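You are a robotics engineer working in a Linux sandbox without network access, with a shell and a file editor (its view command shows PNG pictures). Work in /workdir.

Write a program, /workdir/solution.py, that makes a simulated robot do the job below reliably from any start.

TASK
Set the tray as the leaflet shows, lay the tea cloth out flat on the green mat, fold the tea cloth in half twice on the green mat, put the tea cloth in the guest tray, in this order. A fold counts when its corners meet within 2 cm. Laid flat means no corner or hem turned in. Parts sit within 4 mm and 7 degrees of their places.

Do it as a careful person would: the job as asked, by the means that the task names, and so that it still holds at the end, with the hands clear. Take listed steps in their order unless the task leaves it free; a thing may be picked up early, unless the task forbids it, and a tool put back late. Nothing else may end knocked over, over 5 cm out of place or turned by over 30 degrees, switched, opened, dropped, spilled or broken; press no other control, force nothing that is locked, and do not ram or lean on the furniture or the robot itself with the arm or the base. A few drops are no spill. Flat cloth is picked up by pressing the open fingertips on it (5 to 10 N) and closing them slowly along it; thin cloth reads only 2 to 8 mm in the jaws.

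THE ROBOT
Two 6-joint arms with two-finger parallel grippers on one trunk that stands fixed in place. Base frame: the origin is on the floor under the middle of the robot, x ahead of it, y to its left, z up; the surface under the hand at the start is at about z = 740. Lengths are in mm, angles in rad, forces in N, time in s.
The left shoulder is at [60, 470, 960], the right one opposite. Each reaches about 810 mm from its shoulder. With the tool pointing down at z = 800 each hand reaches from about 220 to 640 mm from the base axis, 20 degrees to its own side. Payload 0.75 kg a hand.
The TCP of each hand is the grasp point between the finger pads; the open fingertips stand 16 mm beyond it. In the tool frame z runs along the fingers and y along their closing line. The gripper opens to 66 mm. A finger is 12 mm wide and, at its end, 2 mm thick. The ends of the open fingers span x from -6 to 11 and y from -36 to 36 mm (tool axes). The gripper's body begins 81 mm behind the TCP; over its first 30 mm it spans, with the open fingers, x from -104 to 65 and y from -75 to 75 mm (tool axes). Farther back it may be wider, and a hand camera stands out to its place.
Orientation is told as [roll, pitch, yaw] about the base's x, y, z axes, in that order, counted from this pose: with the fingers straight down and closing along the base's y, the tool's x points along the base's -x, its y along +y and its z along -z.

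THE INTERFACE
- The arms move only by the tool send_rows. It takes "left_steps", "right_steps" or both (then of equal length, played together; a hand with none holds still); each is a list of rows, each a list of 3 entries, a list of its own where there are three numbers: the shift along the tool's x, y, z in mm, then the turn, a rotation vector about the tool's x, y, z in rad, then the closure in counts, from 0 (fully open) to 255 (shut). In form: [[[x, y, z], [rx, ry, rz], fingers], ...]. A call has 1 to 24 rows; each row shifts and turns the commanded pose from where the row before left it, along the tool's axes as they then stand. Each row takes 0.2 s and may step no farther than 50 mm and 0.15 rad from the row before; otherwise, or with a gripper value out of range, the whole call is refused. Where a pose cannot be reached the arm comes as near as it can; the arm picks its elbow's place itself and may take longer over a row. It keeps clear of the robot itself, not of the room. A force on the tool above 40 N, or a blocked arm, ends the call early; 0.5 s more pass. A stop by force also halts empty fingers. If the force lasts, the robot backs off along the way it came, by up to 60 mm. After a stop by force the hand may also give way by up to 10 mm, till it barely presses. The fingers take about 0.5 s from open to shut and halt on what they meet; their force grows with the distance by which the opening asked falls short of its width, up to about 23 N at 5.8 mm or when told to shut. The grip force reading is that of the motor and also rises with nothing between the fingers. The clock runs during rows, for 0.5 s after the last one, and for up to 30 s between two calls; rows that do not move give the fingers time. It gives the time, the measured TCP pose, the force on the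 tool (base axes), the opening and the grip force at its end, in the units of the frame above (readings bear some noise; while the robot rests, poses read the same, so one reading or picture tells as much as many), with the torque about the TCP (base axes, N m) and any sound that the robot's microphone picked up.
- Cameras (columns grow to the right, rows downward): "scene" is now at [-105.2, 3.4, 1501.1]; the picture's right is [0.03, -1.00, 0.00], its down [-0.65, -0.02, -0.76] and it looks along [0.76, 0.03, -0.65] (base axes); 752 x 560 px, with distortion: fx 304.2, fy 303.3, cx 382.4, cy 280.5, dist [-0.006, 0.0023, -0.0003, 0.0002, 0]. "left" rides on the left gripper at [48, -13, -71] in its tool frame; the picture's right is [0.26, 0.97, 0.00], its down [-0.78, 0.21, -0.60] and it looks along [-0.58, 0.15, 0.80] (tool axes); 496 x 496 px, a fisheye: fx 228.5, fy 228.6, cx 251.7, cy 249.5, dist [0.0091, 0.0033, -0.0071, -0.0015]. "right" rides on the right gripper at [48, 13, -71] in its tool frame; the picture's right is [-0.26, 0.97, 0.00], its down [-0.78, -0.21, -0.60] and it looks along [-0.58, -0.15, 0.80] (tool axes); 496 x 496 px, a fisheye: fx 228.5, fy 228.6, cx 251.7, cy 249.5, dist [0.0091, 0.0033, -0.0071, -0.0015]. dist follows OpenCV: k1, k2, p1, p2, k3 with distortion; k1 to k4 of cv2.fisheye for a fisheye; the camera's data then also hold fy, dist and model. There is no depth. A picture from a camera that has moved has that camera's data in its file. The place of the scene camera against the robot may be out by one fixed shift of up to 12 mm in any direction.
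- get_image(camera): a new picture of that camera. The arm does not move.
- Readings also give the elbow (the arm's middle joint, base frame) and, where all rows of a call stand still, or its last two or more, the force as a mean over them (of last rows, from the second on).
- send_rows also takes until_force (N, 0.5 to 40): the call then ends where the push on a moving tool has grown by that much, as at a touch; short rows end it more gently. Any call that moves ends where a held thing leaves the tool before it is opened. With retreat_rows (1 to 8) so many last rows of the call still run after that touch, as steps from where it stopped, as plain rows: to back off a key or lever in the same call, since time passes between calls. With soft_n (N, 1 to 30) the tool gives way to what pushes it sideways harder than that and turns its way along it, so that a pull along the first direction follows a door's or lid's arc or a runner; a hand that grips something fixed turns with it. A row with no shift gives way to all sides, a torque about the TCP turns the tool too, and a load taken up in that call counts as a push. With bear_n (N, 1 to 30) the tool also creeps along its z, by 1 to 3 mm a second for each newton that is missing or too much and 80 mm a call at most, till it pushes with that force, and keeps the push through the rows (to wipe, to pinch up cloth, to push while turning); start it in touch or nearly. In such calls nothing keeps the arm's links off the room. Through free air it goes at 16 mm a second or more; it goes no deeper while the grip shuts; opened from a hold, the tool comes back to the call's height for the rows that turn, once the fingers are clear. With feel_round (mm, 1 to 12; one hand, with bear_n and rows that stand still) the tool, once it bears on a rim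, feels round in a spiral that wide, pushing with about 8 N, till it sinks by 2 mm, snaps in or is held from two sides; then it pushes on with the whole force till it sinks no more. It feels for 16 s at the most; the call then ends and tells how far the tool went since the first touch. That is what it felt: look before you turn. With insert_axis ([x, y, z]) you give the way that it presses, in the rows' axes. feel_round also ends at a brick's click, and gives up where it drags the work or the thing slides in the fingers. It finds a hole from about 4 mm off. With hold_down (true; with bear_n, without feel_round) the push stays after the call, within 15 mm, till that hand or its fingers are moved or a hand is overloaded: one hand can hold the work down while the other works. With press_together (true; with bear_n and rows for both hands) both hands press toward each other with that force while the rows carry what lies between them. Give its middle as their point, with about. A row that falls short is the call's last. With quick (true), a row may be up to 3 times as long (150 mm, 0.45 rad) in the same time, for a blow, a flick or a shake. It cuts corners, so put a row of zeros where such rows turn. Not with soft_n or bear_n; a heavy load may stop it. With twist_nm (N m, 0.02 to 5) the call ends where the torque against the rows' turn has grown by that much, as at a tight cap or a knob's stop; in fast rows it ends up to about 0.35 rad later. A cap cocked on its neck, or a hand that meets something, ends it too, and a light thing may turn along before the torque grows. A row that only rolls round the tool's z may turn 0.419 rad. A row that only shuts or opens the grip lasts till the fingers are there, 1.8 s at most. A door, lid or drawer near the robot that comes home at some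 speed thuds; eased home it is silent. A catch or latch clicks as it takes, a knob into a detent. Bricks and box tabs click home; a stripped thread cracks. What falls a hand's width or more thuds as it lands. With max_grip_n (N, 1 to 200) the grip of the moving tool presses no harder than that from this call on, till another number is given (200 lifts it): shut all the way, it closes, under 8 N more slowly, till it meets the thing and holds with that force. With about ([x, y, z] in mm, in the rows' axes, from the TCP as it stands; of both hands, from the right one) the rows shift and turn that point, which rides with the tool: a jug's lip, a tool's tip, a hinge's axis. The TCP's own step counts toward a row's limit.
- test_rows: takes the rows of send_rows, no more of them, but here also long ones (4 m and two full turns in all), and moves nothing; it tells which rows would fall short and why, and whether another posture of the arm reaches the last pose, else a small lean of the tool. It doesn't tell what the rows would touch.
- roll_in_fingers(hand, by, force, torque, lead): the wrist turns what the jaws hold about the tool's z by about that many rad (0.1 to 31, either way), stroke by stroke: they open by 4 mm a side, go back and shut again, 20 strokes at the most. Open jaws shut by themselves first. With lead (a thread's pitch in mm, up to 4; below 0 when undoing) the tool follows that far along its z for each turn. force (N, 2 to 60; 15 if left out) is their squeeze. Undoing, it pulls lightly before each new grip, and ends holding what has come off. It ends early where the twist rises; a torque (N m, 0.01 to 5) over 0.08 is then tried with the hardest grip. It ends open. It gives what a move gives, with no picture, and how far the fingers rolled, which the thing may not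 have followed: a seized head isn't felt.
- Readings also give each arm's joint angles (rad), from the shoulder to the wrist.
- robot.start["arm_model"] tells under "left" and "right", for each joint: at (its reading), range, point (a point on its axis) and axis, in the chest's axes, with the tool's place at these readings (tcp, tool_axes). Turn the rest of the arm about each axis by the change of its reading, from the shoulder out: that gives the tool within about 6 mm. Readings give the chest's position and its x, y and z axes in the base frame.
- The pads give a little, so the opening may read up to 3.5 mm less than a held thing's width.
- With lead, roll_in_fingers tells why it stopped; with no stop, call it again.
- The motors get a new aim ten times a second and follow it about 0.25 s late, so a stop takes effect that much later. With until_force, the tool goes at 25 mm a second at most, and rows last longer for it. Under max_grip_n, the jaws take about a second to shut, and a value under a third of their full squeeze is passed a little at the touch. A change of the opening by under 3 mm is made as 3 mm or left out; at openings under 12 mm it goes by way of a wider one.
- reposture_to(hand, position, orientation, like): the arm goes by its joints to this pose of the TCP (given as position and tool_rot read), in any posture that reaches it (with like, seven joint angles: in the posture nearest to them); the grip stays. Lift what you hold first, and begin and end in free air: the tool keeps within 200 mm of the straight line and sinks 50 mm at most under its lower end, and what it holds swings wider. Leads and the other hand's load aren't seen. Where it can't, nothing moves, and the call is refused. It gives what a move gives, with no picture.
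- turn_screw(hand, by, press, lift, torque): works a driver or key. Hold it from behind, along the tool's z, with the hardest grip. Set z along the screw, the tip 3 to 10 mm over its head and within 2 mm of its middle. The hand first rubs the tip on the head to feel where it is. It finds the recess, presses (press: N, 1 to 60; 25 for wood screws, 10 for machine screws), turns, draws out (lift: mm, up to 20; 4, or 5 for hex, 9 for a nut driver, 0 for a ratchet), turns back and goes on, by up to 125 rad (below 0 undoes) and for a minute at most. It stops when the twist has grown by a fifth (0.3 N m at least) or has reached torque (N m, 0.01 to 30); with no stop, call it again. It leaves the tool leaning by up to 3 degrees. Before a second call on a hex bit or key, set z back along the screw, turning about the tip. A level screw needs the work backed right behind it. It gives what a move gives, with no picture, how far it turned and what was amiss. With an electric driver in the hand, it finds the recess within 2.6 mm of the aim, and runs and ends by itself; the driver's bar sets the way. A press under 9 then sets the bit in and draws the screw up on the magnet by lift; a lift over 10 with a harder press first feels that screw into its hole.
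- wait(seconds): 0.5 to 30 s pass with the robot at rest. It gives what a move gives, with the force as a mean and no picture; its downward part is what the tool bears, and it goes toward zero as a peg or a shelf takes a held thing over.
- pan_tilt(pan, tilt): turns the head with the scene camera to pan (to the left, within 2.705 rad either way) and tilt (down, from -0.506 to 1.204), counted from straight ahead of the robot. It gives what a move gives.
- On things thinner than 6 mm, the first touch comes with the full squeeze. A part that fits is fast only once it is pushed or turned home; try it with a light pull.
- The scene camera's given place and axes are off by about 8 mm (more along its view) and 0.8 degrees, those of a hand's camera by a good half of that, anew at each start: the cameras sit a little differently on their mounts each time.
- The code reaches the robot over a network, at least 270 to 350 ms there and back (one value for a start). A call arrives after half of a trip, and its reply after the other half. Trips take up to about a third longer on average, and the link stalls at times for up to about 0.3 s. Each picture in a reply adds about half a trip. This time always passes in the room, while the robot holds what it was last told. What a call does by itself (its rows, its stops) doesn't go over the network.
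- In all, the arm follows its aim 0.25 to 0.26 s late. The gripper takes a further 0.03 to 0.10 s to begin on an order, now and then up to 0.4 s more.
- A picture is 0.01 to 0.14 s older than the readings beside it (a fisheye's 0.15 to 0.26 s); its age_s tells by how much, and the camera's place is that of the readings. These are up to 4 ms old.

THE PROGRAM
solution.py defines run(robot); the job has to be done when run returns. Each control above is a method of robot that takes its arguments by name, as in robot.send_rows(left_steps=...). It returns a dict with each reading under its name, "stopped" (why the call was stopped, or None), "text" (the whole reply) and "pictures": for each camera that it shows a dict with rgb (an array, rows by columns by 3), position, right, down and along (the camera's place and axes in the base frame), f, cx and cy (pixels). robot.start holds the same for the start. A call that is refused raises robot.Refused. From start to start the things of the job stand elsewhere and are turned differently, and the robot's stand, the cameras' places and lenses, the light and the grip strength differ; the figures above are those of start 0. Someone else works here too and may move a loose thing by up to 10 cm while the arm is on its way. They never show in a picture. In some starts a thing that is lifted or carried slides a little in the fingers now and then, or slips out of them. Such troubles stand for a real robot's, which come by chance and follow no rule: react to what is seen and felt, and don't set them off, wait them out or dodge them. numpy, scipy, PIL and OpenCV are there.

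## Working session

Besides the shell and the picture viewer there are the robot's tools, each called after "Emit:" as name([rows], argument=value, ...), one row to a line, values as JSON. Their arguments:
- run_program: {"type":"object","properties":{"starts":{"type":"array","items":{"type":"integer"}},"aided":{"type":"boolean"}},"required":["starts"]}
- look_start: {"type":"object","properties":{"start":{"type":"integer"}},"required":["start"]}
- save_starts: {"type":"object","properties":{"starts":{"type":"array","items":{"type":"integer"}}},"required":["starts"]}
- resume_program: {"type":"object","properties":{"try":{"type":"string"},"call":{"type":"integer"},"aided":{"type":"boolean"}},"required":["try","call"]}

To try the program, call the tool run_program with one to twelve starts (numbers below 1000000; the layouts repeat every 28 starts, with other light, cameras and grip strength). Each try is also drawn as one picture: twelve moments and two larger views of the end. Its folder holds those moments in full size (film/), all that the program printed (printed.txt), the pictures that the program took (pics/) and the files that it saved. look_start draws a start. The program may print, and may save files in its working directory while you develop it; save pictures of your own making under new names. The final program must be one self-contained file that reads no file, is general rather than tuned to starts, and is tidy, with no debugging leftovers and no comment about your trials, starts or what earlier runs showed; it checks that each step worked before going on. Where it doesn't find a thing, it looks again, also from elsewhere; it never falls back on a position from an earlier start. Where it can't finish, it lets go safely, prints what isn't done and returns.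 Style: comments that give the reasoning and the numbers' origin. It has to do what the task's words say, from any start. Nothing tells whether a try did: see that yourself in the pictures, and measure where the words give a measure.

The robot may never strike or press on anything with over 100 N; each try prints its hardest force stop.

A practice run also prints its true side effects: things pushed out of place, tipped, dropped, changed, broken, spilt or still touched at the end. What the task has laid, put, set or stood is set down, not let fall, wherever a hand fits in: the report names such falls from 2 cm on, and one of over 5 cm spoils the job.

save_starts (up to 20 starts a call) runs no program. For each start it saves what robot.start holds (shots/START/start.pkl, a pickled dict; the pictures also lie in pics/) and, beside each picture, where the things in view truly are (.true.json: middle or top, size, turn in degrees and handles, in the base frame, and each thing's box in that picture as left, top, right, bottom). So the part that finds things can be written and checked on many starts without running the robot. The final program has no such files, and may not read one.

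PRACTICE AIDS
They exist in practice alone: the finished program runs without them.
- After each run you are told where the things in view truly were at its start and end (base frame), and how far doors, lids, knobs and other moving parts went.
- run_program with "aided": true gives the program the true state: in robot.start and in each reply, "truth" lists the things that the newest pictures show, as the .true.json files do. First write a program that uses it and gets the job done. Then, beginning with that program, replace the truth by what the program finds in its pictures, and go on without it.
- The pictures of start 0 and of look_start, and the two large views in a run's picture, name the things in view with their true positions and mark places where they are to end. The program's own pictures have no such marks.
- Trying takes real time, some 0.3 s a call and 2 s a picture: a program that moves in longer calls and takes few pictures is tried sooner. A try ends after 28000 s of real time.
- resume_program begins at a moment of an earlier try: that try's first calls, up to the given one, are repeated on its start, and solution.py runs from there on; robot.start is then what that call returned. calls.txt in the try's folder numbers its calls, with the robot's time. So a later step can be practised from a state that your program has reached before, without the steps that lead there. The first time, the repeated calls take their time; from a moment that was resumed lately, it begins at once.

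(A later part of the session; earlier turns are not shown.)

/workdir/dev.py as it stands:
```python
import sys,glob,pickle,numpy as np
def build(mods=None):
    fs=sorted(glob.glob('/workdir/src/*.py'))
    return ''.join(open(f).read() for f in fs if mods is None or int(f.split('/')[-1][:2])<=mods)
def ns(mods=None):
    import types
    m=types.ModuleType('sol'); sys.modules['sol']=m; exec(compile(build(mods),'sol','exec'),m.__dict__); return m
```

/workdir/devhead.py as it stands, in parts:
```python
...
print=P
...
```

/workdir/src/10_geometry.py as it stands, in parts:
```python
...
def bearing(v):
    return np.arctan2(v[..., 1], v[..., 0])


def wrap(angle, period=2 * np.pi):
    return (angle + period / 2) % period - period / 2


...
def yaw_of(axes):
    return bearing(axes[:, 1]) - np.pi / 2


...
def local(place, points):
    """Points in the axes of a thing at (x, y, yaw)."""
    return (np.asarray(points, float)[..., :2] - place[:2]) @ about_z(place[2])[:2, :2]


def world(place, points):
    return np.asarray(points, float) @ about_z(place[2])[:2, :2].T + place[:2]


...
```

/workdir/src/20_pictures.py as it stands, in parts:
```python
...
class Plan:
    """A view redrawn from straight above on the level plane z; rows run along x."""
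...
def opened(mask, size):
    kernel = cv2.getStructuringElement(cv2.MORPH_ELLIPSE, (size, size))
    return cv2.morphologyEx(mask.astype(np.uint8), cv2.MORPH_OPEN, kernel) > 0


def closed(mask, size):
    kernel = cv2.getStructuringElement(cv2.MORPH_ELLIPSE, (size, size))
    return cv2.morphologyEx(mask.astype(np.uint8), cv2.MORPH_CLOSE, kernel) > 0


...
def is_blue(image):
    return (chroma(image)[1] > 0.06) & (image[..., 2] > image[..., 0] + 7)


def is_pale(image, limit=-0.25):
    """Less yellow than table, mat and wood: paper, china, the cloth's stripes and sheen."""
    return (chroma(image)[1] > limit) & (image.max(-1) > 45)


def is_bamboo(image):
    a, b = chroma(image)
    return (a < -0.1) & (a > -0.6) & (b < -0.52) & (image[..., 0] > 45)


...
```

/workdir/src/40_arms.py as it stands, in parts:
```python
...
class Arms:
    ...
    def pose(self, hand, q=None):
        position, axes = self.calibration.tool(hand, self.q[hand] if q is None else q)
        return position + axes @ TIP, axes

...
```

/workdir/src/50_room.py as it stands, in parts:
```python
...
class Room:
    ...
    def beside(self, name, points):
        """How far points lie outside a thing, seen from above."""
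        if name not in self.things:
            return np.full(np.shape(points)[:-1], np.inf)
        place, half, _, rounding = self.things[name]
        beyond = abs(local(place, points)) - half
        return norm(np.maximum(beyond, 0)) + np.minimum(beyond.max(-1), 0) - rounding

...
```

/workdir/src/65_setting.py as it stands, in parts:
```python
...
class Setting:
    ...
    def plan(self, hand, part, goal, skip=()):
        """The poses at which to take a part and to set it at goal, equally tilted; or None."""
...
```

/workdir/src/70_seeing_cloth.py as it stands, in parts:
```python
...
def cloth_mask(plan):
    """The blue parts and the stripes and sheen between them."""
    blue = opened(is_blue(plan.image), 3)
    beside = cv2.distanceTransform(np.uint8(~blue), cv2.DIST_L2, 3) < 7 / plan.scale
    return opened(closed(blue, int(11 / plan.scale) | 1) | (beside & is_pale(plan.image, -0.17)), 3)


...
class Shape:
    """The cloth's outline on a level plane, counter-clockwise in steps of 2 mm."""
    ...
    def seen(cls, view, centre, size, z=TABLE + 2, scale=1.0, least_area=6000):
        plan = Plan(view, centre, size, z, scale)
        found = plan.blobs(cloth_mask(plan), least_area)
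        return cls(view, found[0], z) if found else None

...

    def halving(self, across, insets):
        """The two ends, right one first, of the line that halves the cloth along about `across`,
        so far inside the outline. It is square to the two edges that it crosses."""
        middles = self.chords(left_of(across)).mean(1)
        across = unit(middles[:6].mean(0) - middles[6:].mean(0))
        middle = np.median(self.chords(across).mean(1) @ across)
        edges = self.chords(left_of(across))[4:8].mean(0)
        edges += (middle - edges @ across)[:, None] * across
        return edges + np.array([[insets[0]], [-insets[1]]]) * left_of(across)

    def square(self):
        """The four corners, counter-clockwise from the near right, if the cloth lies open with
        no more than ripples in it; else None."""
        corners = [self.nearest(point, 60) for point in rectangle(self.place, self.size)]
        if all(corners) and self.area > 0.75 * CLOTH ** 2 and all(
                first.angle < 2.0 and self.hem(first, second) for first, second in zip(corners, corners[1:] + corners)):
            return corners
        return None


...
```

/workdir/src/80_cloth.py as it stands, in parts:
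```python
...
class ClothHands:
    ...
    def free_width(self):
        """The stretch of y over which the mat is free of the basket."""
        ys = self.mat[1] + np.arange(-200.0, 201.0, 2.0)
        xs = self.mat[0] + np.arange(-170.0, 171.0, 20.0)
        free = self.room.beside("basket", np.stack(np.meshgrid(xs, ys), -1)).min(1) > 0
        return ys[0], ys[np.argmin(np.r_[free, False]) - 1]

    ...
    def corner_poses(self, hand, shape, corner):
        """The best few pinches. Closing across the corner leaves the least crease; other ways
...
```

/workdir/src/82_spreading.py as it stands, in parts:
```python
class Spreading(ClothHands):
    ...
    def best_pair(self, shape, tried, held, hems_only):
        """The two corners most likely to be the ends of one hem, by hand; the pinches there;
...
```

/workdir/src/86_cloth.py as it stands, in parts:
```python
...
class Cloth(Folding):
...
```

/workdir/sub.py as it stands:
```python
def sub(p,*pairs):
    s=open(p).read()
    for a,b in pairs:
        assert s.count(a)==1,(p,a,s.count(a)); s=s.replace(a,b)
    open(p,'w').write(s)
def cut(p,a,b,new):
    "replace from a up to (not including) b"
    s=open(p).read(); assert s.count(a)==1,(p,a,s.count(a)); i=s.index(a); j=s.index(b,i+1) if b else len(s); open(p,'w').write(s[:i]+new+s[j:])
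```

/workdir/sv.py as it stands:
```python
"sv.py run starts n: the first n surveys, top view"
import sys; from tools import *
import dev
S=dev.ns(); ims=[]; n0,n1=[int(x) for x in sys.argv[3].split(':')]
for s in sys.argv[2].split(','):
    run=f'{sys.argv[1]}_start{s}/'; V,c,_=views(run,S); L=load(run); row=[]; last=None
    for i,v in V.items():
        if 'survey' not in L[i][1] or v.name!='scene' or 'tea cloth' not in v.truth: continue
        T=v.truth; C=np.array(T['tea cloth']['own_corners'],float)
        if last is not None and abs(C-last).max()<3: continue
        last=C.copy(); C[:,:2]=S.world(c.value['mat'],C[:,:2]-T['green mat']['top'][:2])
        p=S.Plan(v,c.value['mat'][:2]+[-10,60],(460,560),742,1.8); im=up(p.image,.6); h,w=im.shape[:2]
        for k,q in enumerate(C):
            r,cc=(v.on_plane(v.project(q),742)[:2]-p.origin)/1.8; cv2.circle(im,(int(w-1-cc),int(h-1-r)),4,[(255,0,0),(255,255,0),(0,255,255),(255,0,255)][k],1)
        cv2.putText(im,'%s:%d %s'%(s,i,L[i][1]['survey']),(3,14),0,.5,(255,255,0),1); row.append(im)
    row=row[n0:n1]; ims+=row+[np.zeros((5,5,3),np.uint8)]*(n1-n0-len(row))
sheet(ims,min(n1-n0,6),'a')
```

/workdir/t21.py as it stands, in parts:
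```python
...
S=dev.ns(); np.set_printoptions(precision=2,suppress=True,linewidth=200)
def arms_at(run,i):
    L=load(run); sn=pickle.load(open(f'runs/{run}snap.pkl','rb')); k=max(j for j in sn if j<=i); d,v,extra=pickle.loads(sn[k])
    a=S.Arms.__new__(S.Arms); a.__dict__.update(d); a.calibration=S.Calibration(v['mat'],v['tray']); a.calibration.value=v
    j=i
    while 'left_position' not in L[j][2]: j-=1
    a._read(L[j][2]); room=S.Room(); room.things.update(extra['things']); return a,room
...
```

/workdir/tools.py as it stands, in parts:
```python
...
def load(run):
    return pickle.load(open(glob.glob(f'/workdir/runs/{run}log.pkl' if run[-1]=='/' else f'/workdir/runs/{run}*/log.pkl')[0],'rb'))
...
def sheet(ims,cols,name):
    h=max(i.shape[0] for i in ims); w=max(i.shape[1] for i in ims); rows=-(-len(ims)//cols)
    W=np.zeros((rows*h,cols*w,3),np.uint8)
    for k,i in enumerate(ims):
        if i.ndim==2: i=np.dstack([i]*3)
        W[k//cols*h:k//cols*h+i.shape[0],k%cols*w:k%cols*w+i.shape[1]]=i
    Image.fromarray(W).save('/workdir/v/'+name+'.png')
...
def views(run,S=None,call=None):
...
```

View /workdir/v/a.png

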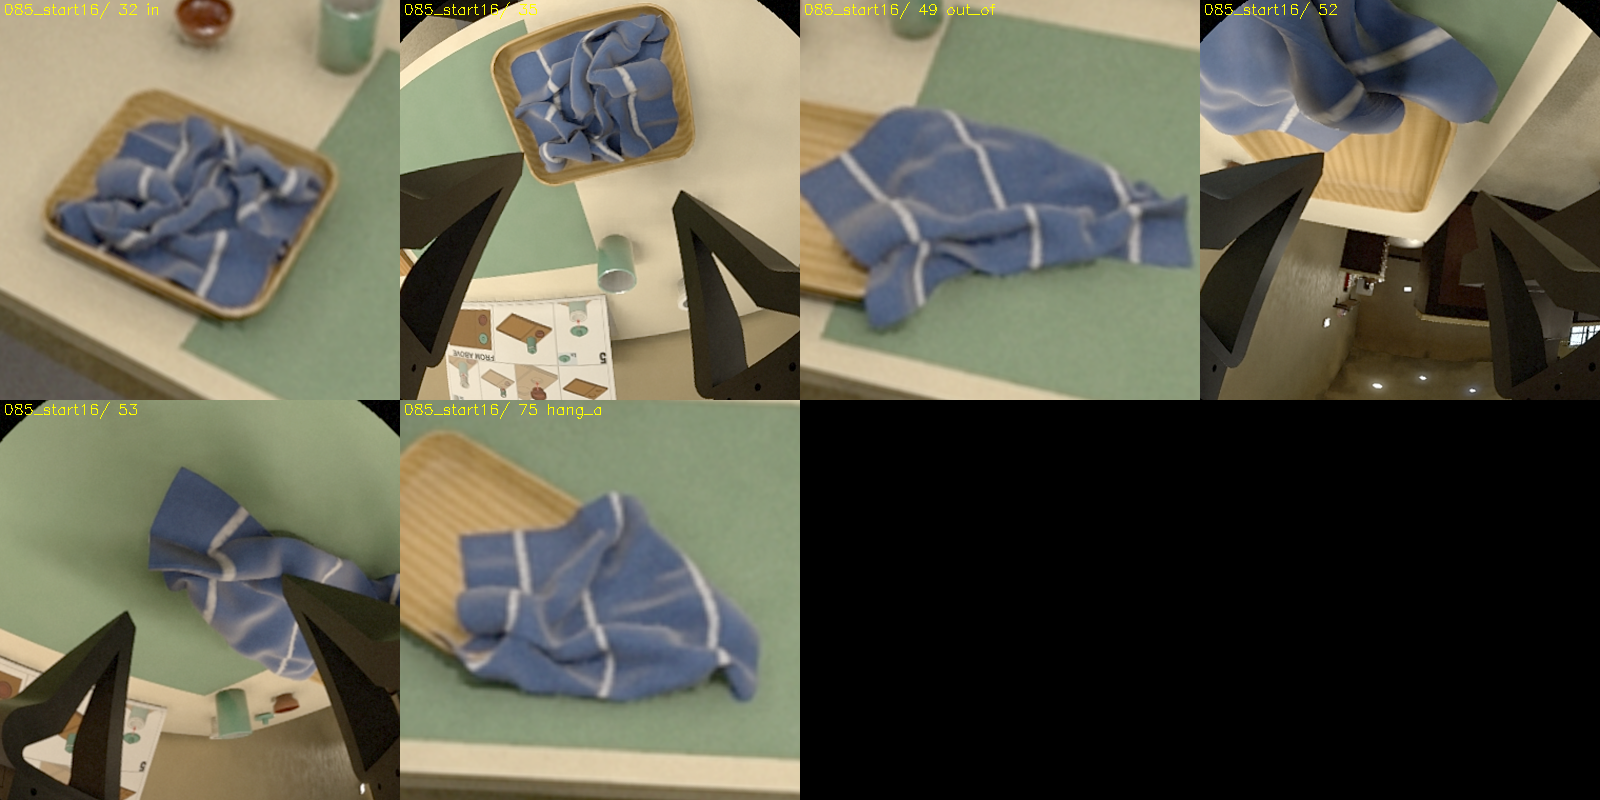

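```bash
cd /workdir && grep -E "SURVEY|> " runs/085_start8/out.txt | cut -c1-200 | sed -n 3,40p; python3 sv.py 085 8,17,2 7:13; python3 - <<'E'
from t21 import *
V,c,_=views('085_start17/',S); ims=[]
for i in (147,201):
    p=S.Plan(V[i],c.value['mat'][:2],(400,400),742,1.0); m=S.cloth_mask(p); im=np.clip(p.image*1.5,0,255).astype(np.uint8); ims+=[im,np.uint8(m)*255,np.uint8(S.is_blue(p.image))*255]
sheet(ims,6,'b')
E
cat src/20_pictures.py | sed -n 1,162p
```

```text
[32] > out_of_basket
[49] SURVEY out_of_basket t 88 area 0.45 box 253 239 0.46 801.00 [[288, 68, 751], [487, -113, 741], [489, 86, 776], [375, 198, 746]] [269, 160, 156, 199, 202, 331]
[49] > draw_out True
[64] SURVEY draw_out t 126 area 0.44 box 316 190 0.45 776.00 [[320, -124, 741], [545, -248, 741], [514, -57, 748], [366, 26, 743]] [257, 170, 157, 193, 205, 327]
[64] > hang_and_lay True True {'left': [315.0, -126.0], 'right': [542.0, -249.0]}
[101] SURVEY hang_and_lay t 208 area 0.43 box 262 233 0.48 779.00 [[440, -31, 742], [340, -237, 741], [561, -109, 746], [402, 48, 741]] [229, 223, 88, 255, 144, 292]
[101] > hang_and_lay True False {'left': [429.0, 49.0], 'right': [338.0, -237.0]}
[116] > recover the hands can't reach where the cloth has to go
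[122] SURVEY recover t 265 area 0.50 box 178 346 0.49 778.00 [[576, -95, 743], [538, -292, 741], [635, -128, 744], [527, 47, 751]] [201, 206, 150, 191, 68, 339]
[122] > hang_and_lay True True {'left': [547.0, 62.0], 'right': [469.0, -187.0]}
[146] SURVEY hang_and_lay t 329 area 0.60 box 271 259 0.65 775.00 [[412, -149, 741], [398, -276, 741], [572, -108, 747], [327, -3, 745]] [128, 267, 169, 242, 165, 282]
[146] > hang_and_lay True False {'left': [340.0, 19.0], 'right': [386.0, -277.0]}
[170] SURVEY hang_and_lay t 397 area 0.48 box 230 278 0.52 778.00 [[430, -129, 741], [371, -269, 743], [513, -147, 746], [350, 39, 741]] [152, 247, 186, 187, 85, 309]
[170] > hang_and_lay True True {'left': [357.0, 47.0], 'right': [285.0, -238.0]}
[194] SURVEY hang_and_lay t 455 area 0.57 box 278 258 0.62 768.00 [[410, -181, 742], [376, -296, 744], [545, -141, 747], [331, 33, 741]] [120, 276, 228, 229, 141, 332]
[194] > hang_and_lay False True {'left': [342.0, 30.0], 'right': [544.0, -144.0]}
[213] SURVEY hang_and_lay t 514 area 0.82 lack 6.0 0.85 763.00 [[349, 51, 741], [378, -239, 741], [651, -215, 751], [585, 63, 742]] [291, 286, 236, 274, 402, 366]
[213] > stroke {'right': ([510.0, -215.0], [-5.0, -28.0])}
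[220] SURVEY stroke t 532 area 0.85 lack 4.9 0.88 760.00 [[346, 41, 741], [376, -249, 741], [656, -229, 751], [589, 53, 742]] [292, 290, 243, 281, 411, 370]
[220] > stroke {'left': ([361.0, 19.0], [-6.0, -1.0]), 'right': ([646.0, -215.0], [-16.0, -39.0])}
[228] SURVEY stroke t 553 area 0.86 lack 4.6 0.89 759.00 [[349, 41, 741], [376, -249, 741], [642, -258, 749], [604, 31, 742]] [291, 291, 255, 266, 419, 361]
[228] > stroke {'left': ([363.0, 20.0], [-8.0, -2.0]), 'right': ([390.0, -235.0], [-40.0, -18.0])}
[236] SURVEY stroke t 574 area 0.92 lack 2.4 0.95 755.00 [[343, 37, 741], [330, -259, 741], [625, -274, 749], [596, 17, 742]] [296, 292, 254, 295, 420, 383]
[236] > stroke {'left': ([354.0, 19.0], [-14.0, 1.0]), 'right': ([614.0, -257.0], [7.0, 2.0])}
[244] SURVEY stroke t 594 area 0.92 lack 2.6 0.96 755.00 [[335, 34, 741], [338, -262, 741], [635, -269, 747], [593, 19, 741]] [296, 291, 258, 297, 426, 379]
[244] > stroke {'left': ([348.0, 16.0], [-5.0, 3.0]), 'right': ([351.0, -248.0], [-9.0, -1.0])}
[255] SURVEY stroke t 616 area 0.93 lack 2.3 0.95 755.00 [[330, 38, 741], [330, -260, 741], [626, -269, 747], [589, 20, 741]] [298, 291, 260, 296, 426, 381]
[255] > draw_out False
[273] SURVEY draw_out t 663 area 0.73 box 296 287 0.77 779.00 [[282, -127, 741], [330, -267, 741], [628, -242, 746], [491, 12, 741]] [148, 289, 251, 299, 365, 322]

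# ---------------------------------------------------------------- pictures

def sample(image, pixels):
    """Image values at any array of (column, row) positions; zero outside."""
    pixels = np.asarray(pixels, np.float32)
    flat = pixels.reshape(-1, 2)
    padded = np.concatenate([flat, np.zeros((-len(flat) % 500 or 500, 2), np.float32)]).reshape(-1, 500, 2)
    values = cv2.remap(image, padded[..., 0], padded[..., 1], cv2.INTER_LINEAR)
    return values.reshape(-1, *image.shape[2:])[:len(flat)].reshape(*pixels.shape[:-1], *image.shape[2:])


class View:
    """A picture with its lens. position and axes begin as the robot gives them and
    are then replaced by the calibrated ones."""

    def __init__(self, name, shot):
        self.name = name
        self.image = cv2.GaussianBlur(np.asarray(shot["rgb"], np.float32), (0, 0), 0.7)
        self.position = self.given_position = np.array(shot["position"], float)
        axes = np.stack([shot["right"], shot["down"], shot["along"]], 1)
        self.axes = self.given_axes = turn(turn_of(axes))
        self.centre = np.array([shot["cx"], shot["cy"]])
        self.focal = np.array([shot["f"], shot.get("fy", shot["f"])])
        self.fisheye = shot.get("model") == "fisheye"
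        self.k = np.array(shot.get("dist", np.zeros(5)), float)
        if name in HANDS:
            shift, mount = MOUNT[name]
            tool = self.axes @ mount.T
            self.joints = inverse(name, self.position - tool @ shift, tool)

    def _stretch(self, t):
        """Radial factor of the lens at angle (fisheye) or tangent t."""
        k, t2 = self.k, t * t
        if self.fisheye:
            return 1 + t2 * (k[0] + t2 * (k[1] + t2 * (k[2] + t2 * k[3])))
        return 1 + t2 * (k[0] + t2 * (k[1] + t2 * k[4]))

    def project(self, points):
        p = (np.asarray(points, float) - self.position) @ self.axes
        r = norm(p[..., :2]) + 1e-9
        t = np.minimum(np.arctan2(r, p[..., 2]), 1.4)
        t = t if self.fisheye else np.minimum(np.tan(t), 2.5)
        return self.centre + self.focal * p[..., :2] * (t * self._stretch(t) / r)[..., None]

    def rays(self, pixels):
        """Unit rays through pixels, in the camera's axes."""
        p = (np.asarray(pixels, float) - self.centre) / self.focal
        r = norm(p) + 1e-9
        t = r
        for _ in range(5):
            t = r / self._stretch(t)
        t = t if self.fisheye else np.arctan(t)
        return at(p * (np.sin(t) / r)[..., None], np.cos(t))

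    def on_plane(self, pixels, z):
        rays = self.rays(pixels) @ self.axes.T
        return self.position + rays * ((z - self.position[2]) / np.minimum(rays[..., 2], -1e-3))[..., None]

    def colours(self, points):
        return sample(self.image, self.project(points))


class Plan:
    """A view redrawn from straight above on the level plane z; rows run along x."""

    def __init__(self, view, centre, size, z, scale):
        self.scale = scale
        self.origin = np.asarray(centre, float)[:2] - np.asarray(size) / 2
        rows, columns = (np.broadcast_to(size, 2) / scale).astype(int)
        self.grid = self.origin + scale * np.moveaxis(np.mgrid[:rows, :columns], 0, -1)
        self.image = view.colours(at(self.grid, z))

    def blobs(self, mask, least_area):
        """Outlines (mm) of the mask's patches of at least that many mm2, largest first."""
        found = cv2.findContours(mask.astype(np.uint8), cv2.RETR_EXTERNAL, cv2.CHAIN_APPROX_NONE)[0]
        found = [c for c in found if cv2.contourArea(c) * self.scale ** 2 >= least_area]
        found.sort(key=cv2.contourArea, reverse=True)
        return [self.origin + self.scale * c[:, 0, ::-1] for c in found]


def area(outline):
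    return cv2.contourArea(np.asarray(outline, np.float32))


def opened(mask, size):
    kernel = cv2.getStructuringElement(cv2.MORPH_ELLIPSE, (size, size))
    return cv2.morphologyEx(mask.astype(np.uint8), cv2.MORPH_OPEN, kernel) > 0


def closed(mask, size):
    kernel = cv2.getStructuringElement(cv2.MORPH_ELLIPSE, (size, size))
    return cv2.morphologyEx(mask.astype(np.uint8), cv2.MORPH_CLOSE, kernel) > 0


# Surfaces are told apart by a = log(G/R) and b = log(B/G), which shadows and exposure
# leave alone. Their usual (a, b): mat (0.17, -0.40), table (-0.11, -0.30), wood (-0.40,
# -0.70), cloth (0.15, 0.30). The limits lie between these and allow for colour casts.

MAT_COLOUR = np.array([89.0, 106.0, 70.0])      # each camera's gains make the mat look so


def chroma(image):
    logs = np.log(image + 3.0)
    return logs[..., 1] - logs[..., 0], logs[..., 2] - logs[..., 1]


def is_mat(image):
    a, b = chroma(image)
    return (a > 0.06) & (a < 0.3) & (b < -0.22) & (image[..., 1] > 30)


def is_table(image):
    a, b = chroma(image)
    return (a < -0.02) & (a > -0.21) & (b < -0.15) & (b > -0.46) & (image[..., 0] > 70)


def is_wood(image):
    a, b = chroma(image)
    return (a < -0.24) & (b < -0.42) & (image[..., 0] > 45)


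def is_blue(image):
    return (chroma(image)[1] > 0.06) & (image[..., 2] > image[..., 0] + 7)


def is_pale(image, limit=-0.25):
    """Less yellow than table, mat and wood: paper, china, the cloth's stripes and sheen."""
    return (chroma(image)[1] > limit) & (image.max(-1) > 45)


def is_bamboo(image):
    a, b = chroma(image)
    return (a < -0.1) & (a > -0.6) & (b < -0.52) & (image[..., 0] > 45)


def is_finger(image):
    return image.max(-1) < 42


def is_lit(image):
    return image.max(-1) > 60


def border(image, inside, outside, gap=4):
    """Sub-pixel points where one kind of surface gives way to another, with outward normals."""
    found = cv2.findContours(opened(inside(image), 3).astype(np.uint8), cv2.RETR_LIST, cv2.CHAIN_APPROX_NONE)[0]
    found = [c[:, 0].astype(float) for c in found if len(c) > 60]
    if not found:
        return np.zeros((0, 2)), np.zeros((0, 2))
    points = np.concatenate([c[::2] for c in found])
    along = np.concatenate([(np.roll(c, -4, 0) - np.roll(c, 4, 0))[::2] for c in found])
    normals = unit(along[:, ::-1] * [-1, 1])
    steps = np.arange(-gap, gap + 1.01, 0.5)
    cuts = sample(image, points[:, None] + steps[:, None] * normals[:, None])
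    clean = inside(cuts[:, :2]).all(1) & outside(cuts[:, -2:]).all(1)
    points, normals, cuts = points[clean], normals[clean], cuts[clean]
    change = cuts[:, -1] - cuts[:, 0]
    share = np.einsum("nsk,nk->ns", cuts - cuts[:, :1], change) / (change ** 2).sum(1)[:, None]
    offsets = steps[-1] - 0.5 * (np.clip(share, 0, 1).sum(1) - 0.5)
    return points + offsets[:, None] * normals, normals
```

View /workdir/v/a.png

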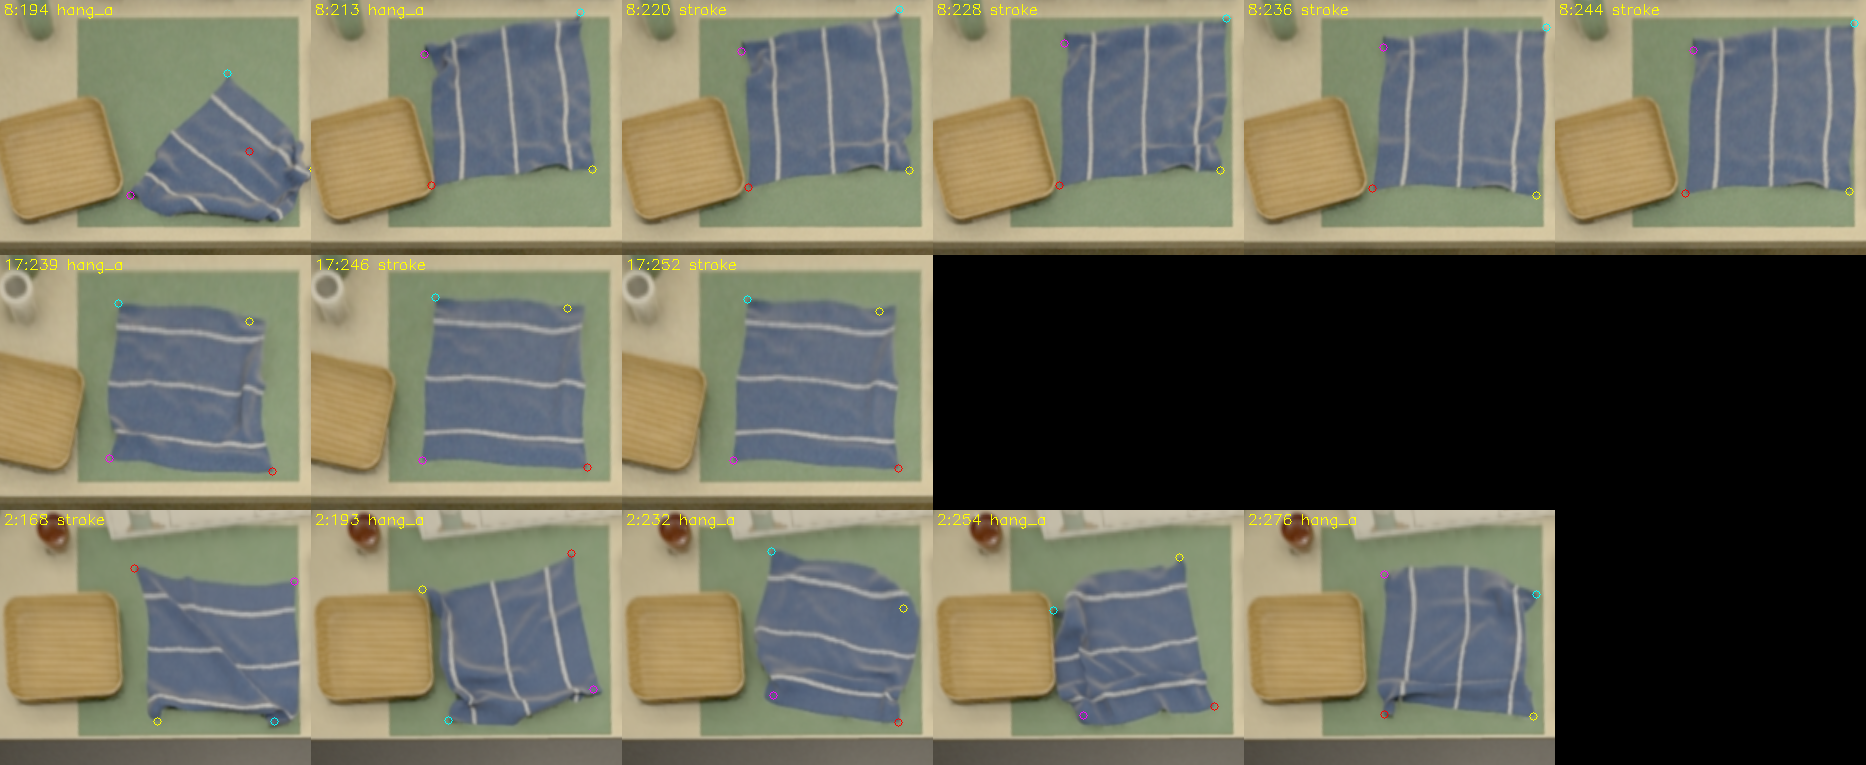

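View /workdir/v/b.png

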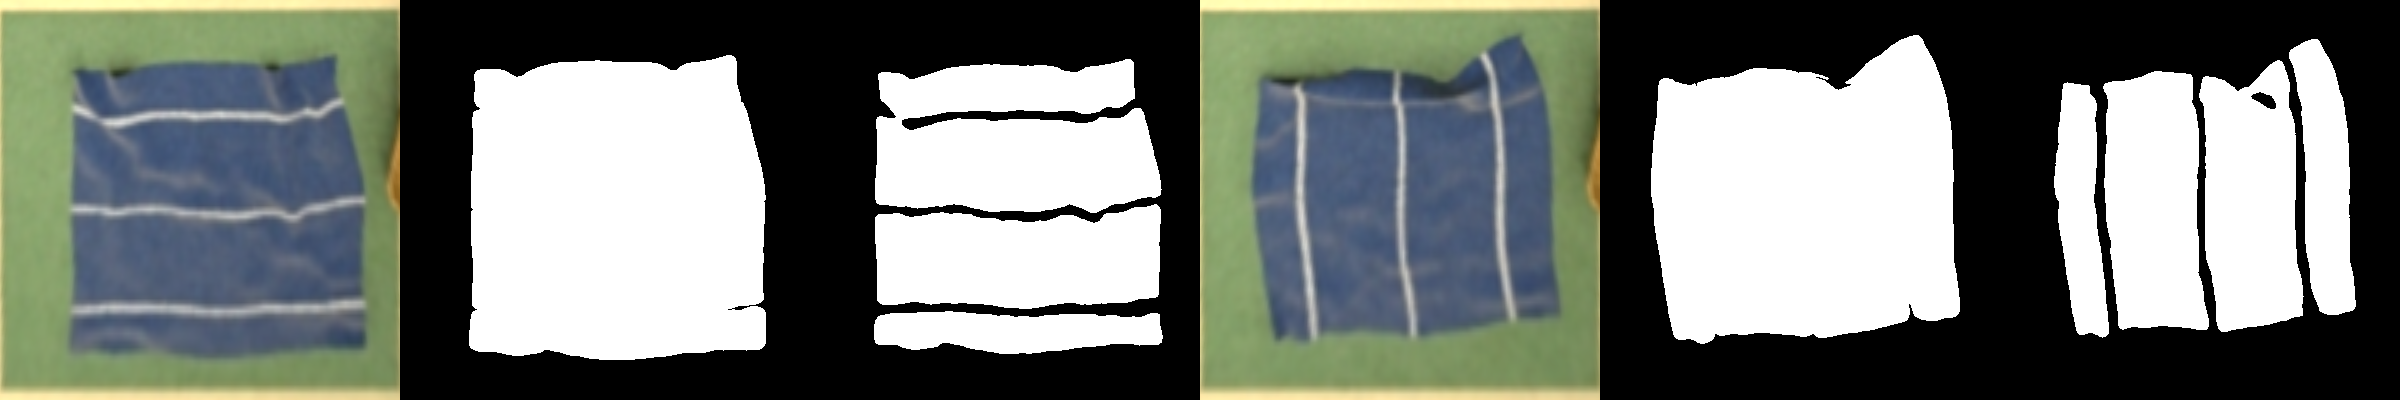

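```bash
cd /workdir && python3 - <<'E'
from sub import *
sub('src/70_seeing_cloth.py',("    return opened(closed(blue, int(11 / plan.scale) | 1) | (beside & is_pale(plan.image, -0.17)), 3)","    return opened(closed(closed(blue, int(11 / plan.scale) | 1) | (beside & is_pale(plan.image, -0.17)), int(9 / plan.scale) | 1), 3)"))
cut('src/70_seeing_cloth.py',"    def halving(","    def square(","")
E
cat > t28.py <<'E'
"t28.py run i...: pair options offline"
from t21 import *
import sys
run=sys.argv[1]+'/'; V,c,_=views(run,S); L=load(run)
for i in map(int,sys.argv[2:]):
    a,room=arms_at(run,i); J=S.Cloth(a,room); sh=S.Shape.seen(V[i],J.mat[:2],(560,1300))
    print(i,J.free_width(),'on basket',(room.beside('basket',sh.outline)<8).mean())
    for k in sh.corners:
        print('  ',k.tip.round(),'angle %.2f'%k.angle,k.striped,'blunt %.0f'%k.blunt,{h[0]:[(round(float(S.wrap(S.yaw_of(p[1])-S.bearing(k.inward))),1),round(float(np.arccos(-p[1][2,2])),2)) for p in J.corner_poses(h,sh,k)] for h in S.HANDS})
    old=J.hanging_route
    def hr(pair,away,hem,*x):
        r=old(pair,away,hem,*x); print('     route',pair.start.round(1),away,hem,bool(r)); return r
    J.hanging_route=hr
    r=J.best_pair(sh,[],(),False); print('  ->',r and ({h:k.tip.round().tolist() for h,k in r[0].items()},r[2:]))
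E
python3 t28.py 085_start8 255 | head -50;  python3 t28.py 085_start2 93 116| head -50
```

```text
255 (np.float64(-271.06456015001856), np.float64(40.935439849981435)) on basket 0.01697792869269949
   [ 325. -264.] angle 1.43 -1 blunt 5 {'l': [], 'r': [(0.0, 0.24), (0.4, 0.32), (-2.7, 0.32), (-0.4, 0.28), (2.7, 0.04)]}
   [ 626. -271.] angle 1.51 1 blunt 3 {'l': [], 'r': [(0.0, 0.12), (-3.1, 0.32), (0.4, 0.12), (-2.7, 0.4), (0.8, 0.12)]}
   [607.  17.] angle 1.31 -1 blunt 7 {'l': [], 'r': [(-3.1, 0.8)]}
   [323.  38.] angle 1.22 1 blunt 6 {'l': [], 'r': [(2.3, 0.56)]}
  -> None
93 (np.float64(-115.2469712160353), np.float64(196.75302878396468)) on basket 0.0
   [285. -99.] angle 0.72 0 blunt 14 {'l': [(0.0, 0.2), (3.1, 0.32), (0.4, 0.12), (-2.7, 0.32), (-2.3, 0.32)], 'r': [(0.0, 0.32), (0.4, 0.32), (-2.7, 0.32), (-0.4, 0.32), (2.7, 0.08)]}
   [502. -94.] angle 2.00 0 blunt 3 {'l': [(-2.7, 0.84), (-2.3, 0.8)], 'r': [(0.0, 0.32), (3.1, 0.08), (0.4, 0.32), (-2.7, 0.16), (-0.4, 0.32)]}
   [535. -79.] angle 2.12 0 blunt 1 {'l': [(2.7, 0.76)], 'r': [(-2.7, 0.48), (0.8, 0.24), (-2.3, 0.32), (-0.8, 0.32), (2.3, 0.24)]}
   [567. 168.] angle 1.48 -1 blunt 5 {'l': [(2.7, 0.6), (2.3, 0.6)], 'r': []}
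   [278. 178.] angle 0.87 0 blunt 11 {'l': [(0.0, 0.28), (-0.4, 0.32), (2.7, 0.2), (-0.8, 0.32), (2.3, 0.32)], 'r': [(2.7, 0.8), (2.3, 0.56)]}
     route [429.2 150.4 743.9  -0.1 247.8] True True False
     route [428.7 152.5 743.5  -0.1 249.1] True True False
     route [431.5 149.1 743.9  -0.1 252.6] True True False
     route [431.  151.2 743.5  -0.1 253.9] True True False
     route [303.3  36.9 742.3   1.5 223.7] True True True
  -> ({'left': [278.0, 178.0], 'right': [285.0, -99.0]}, (True, np.True_))
116 (np.float64(-115.2469712160353), np.float64(194.75302878396468)) on basket 0.0
   [276. -85.] angle 0.00 0 blunt 4803 {'l': [(0.4, 0.2), (-2.7, 0.32), (-0.4, 0.32), (0.8, 0.12), (-2.3, 0.32)], 'r': [(0.0, 0.32), (-3.1, 0.32), (0.4, 0.32), (-0.4, 0.32), (2.7, 0.32)]}
   [495. -87.] angle 2.04 0 blunt 2 {'l': [(-2.7, 0.72), (-2.3, 0.64)], 'r': [(0.0, 0.32), (-3.1, 0.08), (0.4, 0.32), (-2.7, 0.2), (-0.4, 0.32)]}
   [524. -75.] angle 2.12 0 blunt 1 {'l': [(3.1, 0.72), (2.7, 0.64)], 'r': [(-2.7, 0.44), (0.8, 0.24), (-2.3, 0.32), (-0.8, 0.32), (2.3, 0.2)]}
   [545. 181.] angle 1.50 -1 blunt 4 {'l': [(0.0, 0.0), (-3.1, 0.44), (0.4, 0.24), (-2.7, 0.36), (-0.4, 0.08)], 'r': []}
   [268. 185.] angle 1.34 1 blunt 5 {'l': [(0.8, 0.36), (-2.3, 0.16), (-0.8, 0.32), (2.3, 0.32), (1.6, 0.32)], 'r': [(2.3, 0.68)]}
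     route [410.5 164.3 741.9  -0.1 225.2] True True False
     route [411.9 165.8 743.4  -0.1 227.7] True True False
     route [408.9 170.  742.1  -0.  221.4] True True False
     route [408.8 169.7 743.2  -0.  221.2] True True False
     route [414.6 163.7 741.8  -0.1 233.6] True True False
     route [294.9  41.8 742.5   1.6 228.1] True True True
  -> ({'left': [268.0, 185.0], 'right': [276.0, -85.0]}, (True, np.True_))
```

```bash
cd /workdir && sed -n '/^\[64\]/,/^\[101\]/p' runs/085_start8/out.txt | cut -c1-200; python3 - <<'E'
from t21 import *
run='085_start8/'; L=load(run)
for i in range(64,102):
    n,k,r=L[i]
    if 'left_position' in r:
        a,room=arms_at(run,i); t=[t for t in r.get('truth') or [] if t['name']=='tea cloth']
        print(i,[(a.pose(h)[0].round().astype(int).tolist(),round(float(S.yaw_of(a.pose(h)[1])),1),a.opening[h]) for h in S.HANDS],t and np.array(t[0]['own_corners']).astype(int).tolist()[:2])
print([i for i in range(64,102) if L[i][0]=='get_image'])
E
cat > t29.py <<'E'
from t21 import *
for s in (2,8,9,14,16,17,18,21,26):
    run=f'085_start{s}/'; V,c,_=views(run,S); L=load(run); o=[]
    B=[t for r in L for t in r[2].get('truth') or [] if 'basket' in t['name']][0]; m=[t for r in L for t in r[2].get('truth') or [] if t['name']=='green mat'][0]
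    true=np.r_[S.world(c.value['mat'],np.array(B['centre'][:2])-m['top'][:2]),np.radians(B['yaw']+90)]
    for i in [i for i in V if V[i].name=='scene' and 'survey' in L[i][1]][1:(3 if s==16 else 5)]:
        plan=S.Plan(V[i],(480,100),(560,1100),770.,2.0); tray=c.value['tray']
        el=(abs(S.local(tray,plan.grid))<S.TRAY_SIZE/2+30).all(-1); b=S.opened(S.is_bamboo(plan.image)&~el,2)&(plan.grid[...,0]<560)
        p=S.local(true,plan.grid[b]); p=p[(abs(p)<130).all(1)]
        o.append((np.percentile(p,.2,axis=0)+[90,100]).round().astype(int).tolist()+(np.percentile(p,99.8,axis=0)-[90,100]).round().astype(int).tolist())
    print(s,true.round(2),o)
E
python3 t29.py
```

```text
[64] SURVEY draw_out t 126 area 0.44 box 316 190 0.45 776.00 [[320, -124, 741], [545, -248, 741], [514, -57, 748], [366, 26, 743]] [257, 170, 157, 193, 205, 327]
[64] SNAP
[64] > hang_and_lay True True {'left': [315.0, -126.0], 'right': [542.0, -249.0]}
[76] pinched [0.0, 2.4]
[87] pinched [2.1]
[101] SURVEY hang_and_lay t 208 area 0.43 box 262 233 0.48 779.00 [[440, -31, 742], [340, -237, 741], [561, -109, 746], [402, 48, 741]] [229, 223, 88, 255, 144, 292]
65 [([322, 247, 923], -0.2, 65.8), ([416, -449, 931], -4.6, 65.8)] [[320, -124, 741], [545, -248, 741]]
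66 [([350, -118, 814], -0.4, 65.8), ([518, -250, 819], -3.2, 65.8)] [[320, -124, 741], [545, -248, 741]]
67 [([350, -119, 814], -0.4, 65.8), ([518, -250, 819], -3.2, 65.8)] [[320, -124, 741], [545, -248, 741]]
70 [([351, -120, 774], -0.4, 42.0), ([522, -245, 777], -3.2, 41.6)] [[320, -124, 741], [545, -248, 741]]
71 [([353, -121, 746], -0.4, 42.0), ([516, -246, 742], -3.2, 41.6)] [[322, -123, 741], [544, -249, 741]]
72 [([355, -123, 746], -0.4, 42.0), ([516, -246, 742], -3.2, 42.0)] [[323, -124, 741], [544, -249, 741]]
73 [([355, -123, 746], -0.4, 42.0), ([516, -246, 742], -3.2, 42.0)] [[324, -124, 741], [544, -249, 741]]
74 [([358, -123, 746], -0.4, 13.6), ([517, -246, 741], -3.2, 13.3)] [[324, -142, 741], [544, -242, 745]]
75 [([359, -124, 745], -0.4, 0.0), ([517, -247, 741], -3.2, 2.4)] [[324, -151, 741], [545, -250, 747]]
76 [([353, -118, 757], -0.4, 0.0), ([514, -248, 756], -3.2, 2.4)] [[321, -146, 741], [542, -251, 761]]
77 [([352, -120, 815], -0.4, 66.1), ([514, -248, 756], -3.2, 2.4)] [[318, -127, 741], [542, -251, 762]]
78 [([352, -119, 816], -0.4, 66.1), ([514, -248, 757], -3.2, 2.4)] [[318, -127, 741], [542, -251, 762]]
80 [([363, -125, 779], -0.4, 58.1), ([514, -247, 758], -3.2, 2.4)] [[318, -127, 741], [542, -251, 763]]
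81 [([361, -125, 747], -0.4, 58.1), ([515, -247, 759], -3.2, 2.4)] [[319, -131, 741], [543, -250, 764]]
82 [([362, -126, 747], -0.4, 58.1), ([515, -247, 759], -3.2, 2.4)] [[319, -131, 741], [543, -250, 764]]
83 [([362, -126, 747], -0.4, 58.1), ([515, -247, 759], -3.2, 2.4)] [[319, -132, 741], [543, -250, 765]]
84 [([362, -126, 747], -0.4, 58.1), ([515, -247, 759], -3.2, 2.4)] [[319, -132, 741], [543, -250, 765]]
85 [([364, -127, 747], -0.4, 15.0), ([515, -247, 760], -3.2, 2.4)] [[316, -155, 741], [543, -250, 766]]
86 [([364, -127, 747], -0.4, 4.5), ([516, -246, 762], -3.2, 2.4)] [[315, -152, 741], [544, -250, 767]]
87 [([359, -120, 759], -0.4, 2.1), ([516, -246, 762], -3.2, 2.4)] [[309, -141, 741], [544, -250, 767]]
88 [([490, -15, 1032], -1.3, 2.1), ([491, -217, 1038], -4.1, 2.1)] [[504, -33, 886], [503, -239, 1044]]
89 [([493, -7, 1038], -1.3, 2.1), ([491, -223, 1032], -4.1, 2.1)] [[505, -26, 891], [503, -245, 1038]]
90 [([651, -7, 997], -1.2, 2.1), ([653, -223, 1000], -4.0, 2.1)] [[673, -22, 854], [662, -247, 1007]]
91 [([652, -7, 996], -1.2, 2.1), ([653, -223, 1000], -4.0, 2.1)] [[672, -24, 853], [662, -247, 1007]]
92 [([479, -10, 914], -1.3, 2.1), ([479, -224, 918], -4.1, 2.1)] [[485, -24, 765], [492, -245, 925]]
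93 [([336, -7, 753], -1.3, 2.1), ([332, -222, 753], -4.1, 2.1)] [[431, -22, 742], [346, -242, 759]]
94 [([338, -16, 747], -1.3, 2.1), ([329, -219, 743], -4.1, 2.1)] [[432, -27, 742], [344, -239, 748]]
95 [([338, -16, 747], -1.3, 2.1), ([329, -219, 743], -4.1, 2.1)] [[432, -27, 742], [344, -239, 748]]
96 [([338, -16, 747], -1.3, 2.1), ([329, -219, 743], -4.1, 2.1)] [[432, -27, 742], [344, -239, 748]]
97 [([337, -17, 744], -1.3, 50.4), ([331, -218, 743], -4.1, 49.3)] [[440, -31, 742], [342, -235, 741]]
98 [([331, -1, 806], -1.3, 50.4), ([340, -232, 810], -4.1, 49.7)] [[440, -31, 742], [340, -237, 741]]
99 [([312, 300, 940], -0.7, 50.4), ([318, -424, 940], 1.2, 49.7)] [[440, -31, 742], [340, -237, 741]]
100 [([290, 640, 982], -0.0, 50.4), ([290, -639, 983], -0.0, 49.7)] [[440, -31, 742], [340, -237, 741]]
[64, 68, 69, 79, 101]
2 [374.84 298.35   0.05] [[-5, 0, 3, 0], [-5, 63, 2, -1], [-4, 1, 3, -1], [-2, 2, 4, 1]]
8 [379.37 158.93   0.26] [[-39, 1, -2, 28], [-39, 49, -2, 26], [-38, 1, -2, 23], [-38, 1, -2, 19]]
9 [380.13 324.09   0.07] [[-11, 4, 37, 0], [-10, 13, 32, -1], [-11, 2, 30, -1], [-10, 2, 31, -1]]
14 [392.25 307.08   0.05] [[-10, 3, 38, 0], [-9, 3, 34, 0], [-9, 2, 36, 0], [-9, 2, 36, 0]]
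16 [393.41 281.65   0.03] [[-9, 1, -2, 0], [-9, 27, -2, 0]]
17 [388.79 270.82  -0.21] [[-8, -2, -1, 0], [-7, -1, -1, 0], [-7, -1, -1, 0], [-7, -1, -1, 0]]
18 [396.8  379.9    0.31] [[-11, 3, -3, 0], [-11, 6, -3, 0], [-10, 3, -3, 0], [-11, 3, -3, 0]]
21 [380.54 233.31  -0.07] [[-8, 5, -3, 0], [-7, 7, -3, 0], [-7, 3, -2, 0], [-7, 3, -3, 0]]
26 [366.5  237.35   0.  ] [[-8, 5, -2, 1], [-8, 5, -2, 1], [-8, 3, 0, 1], [-8, 3, 0, 1]]
```

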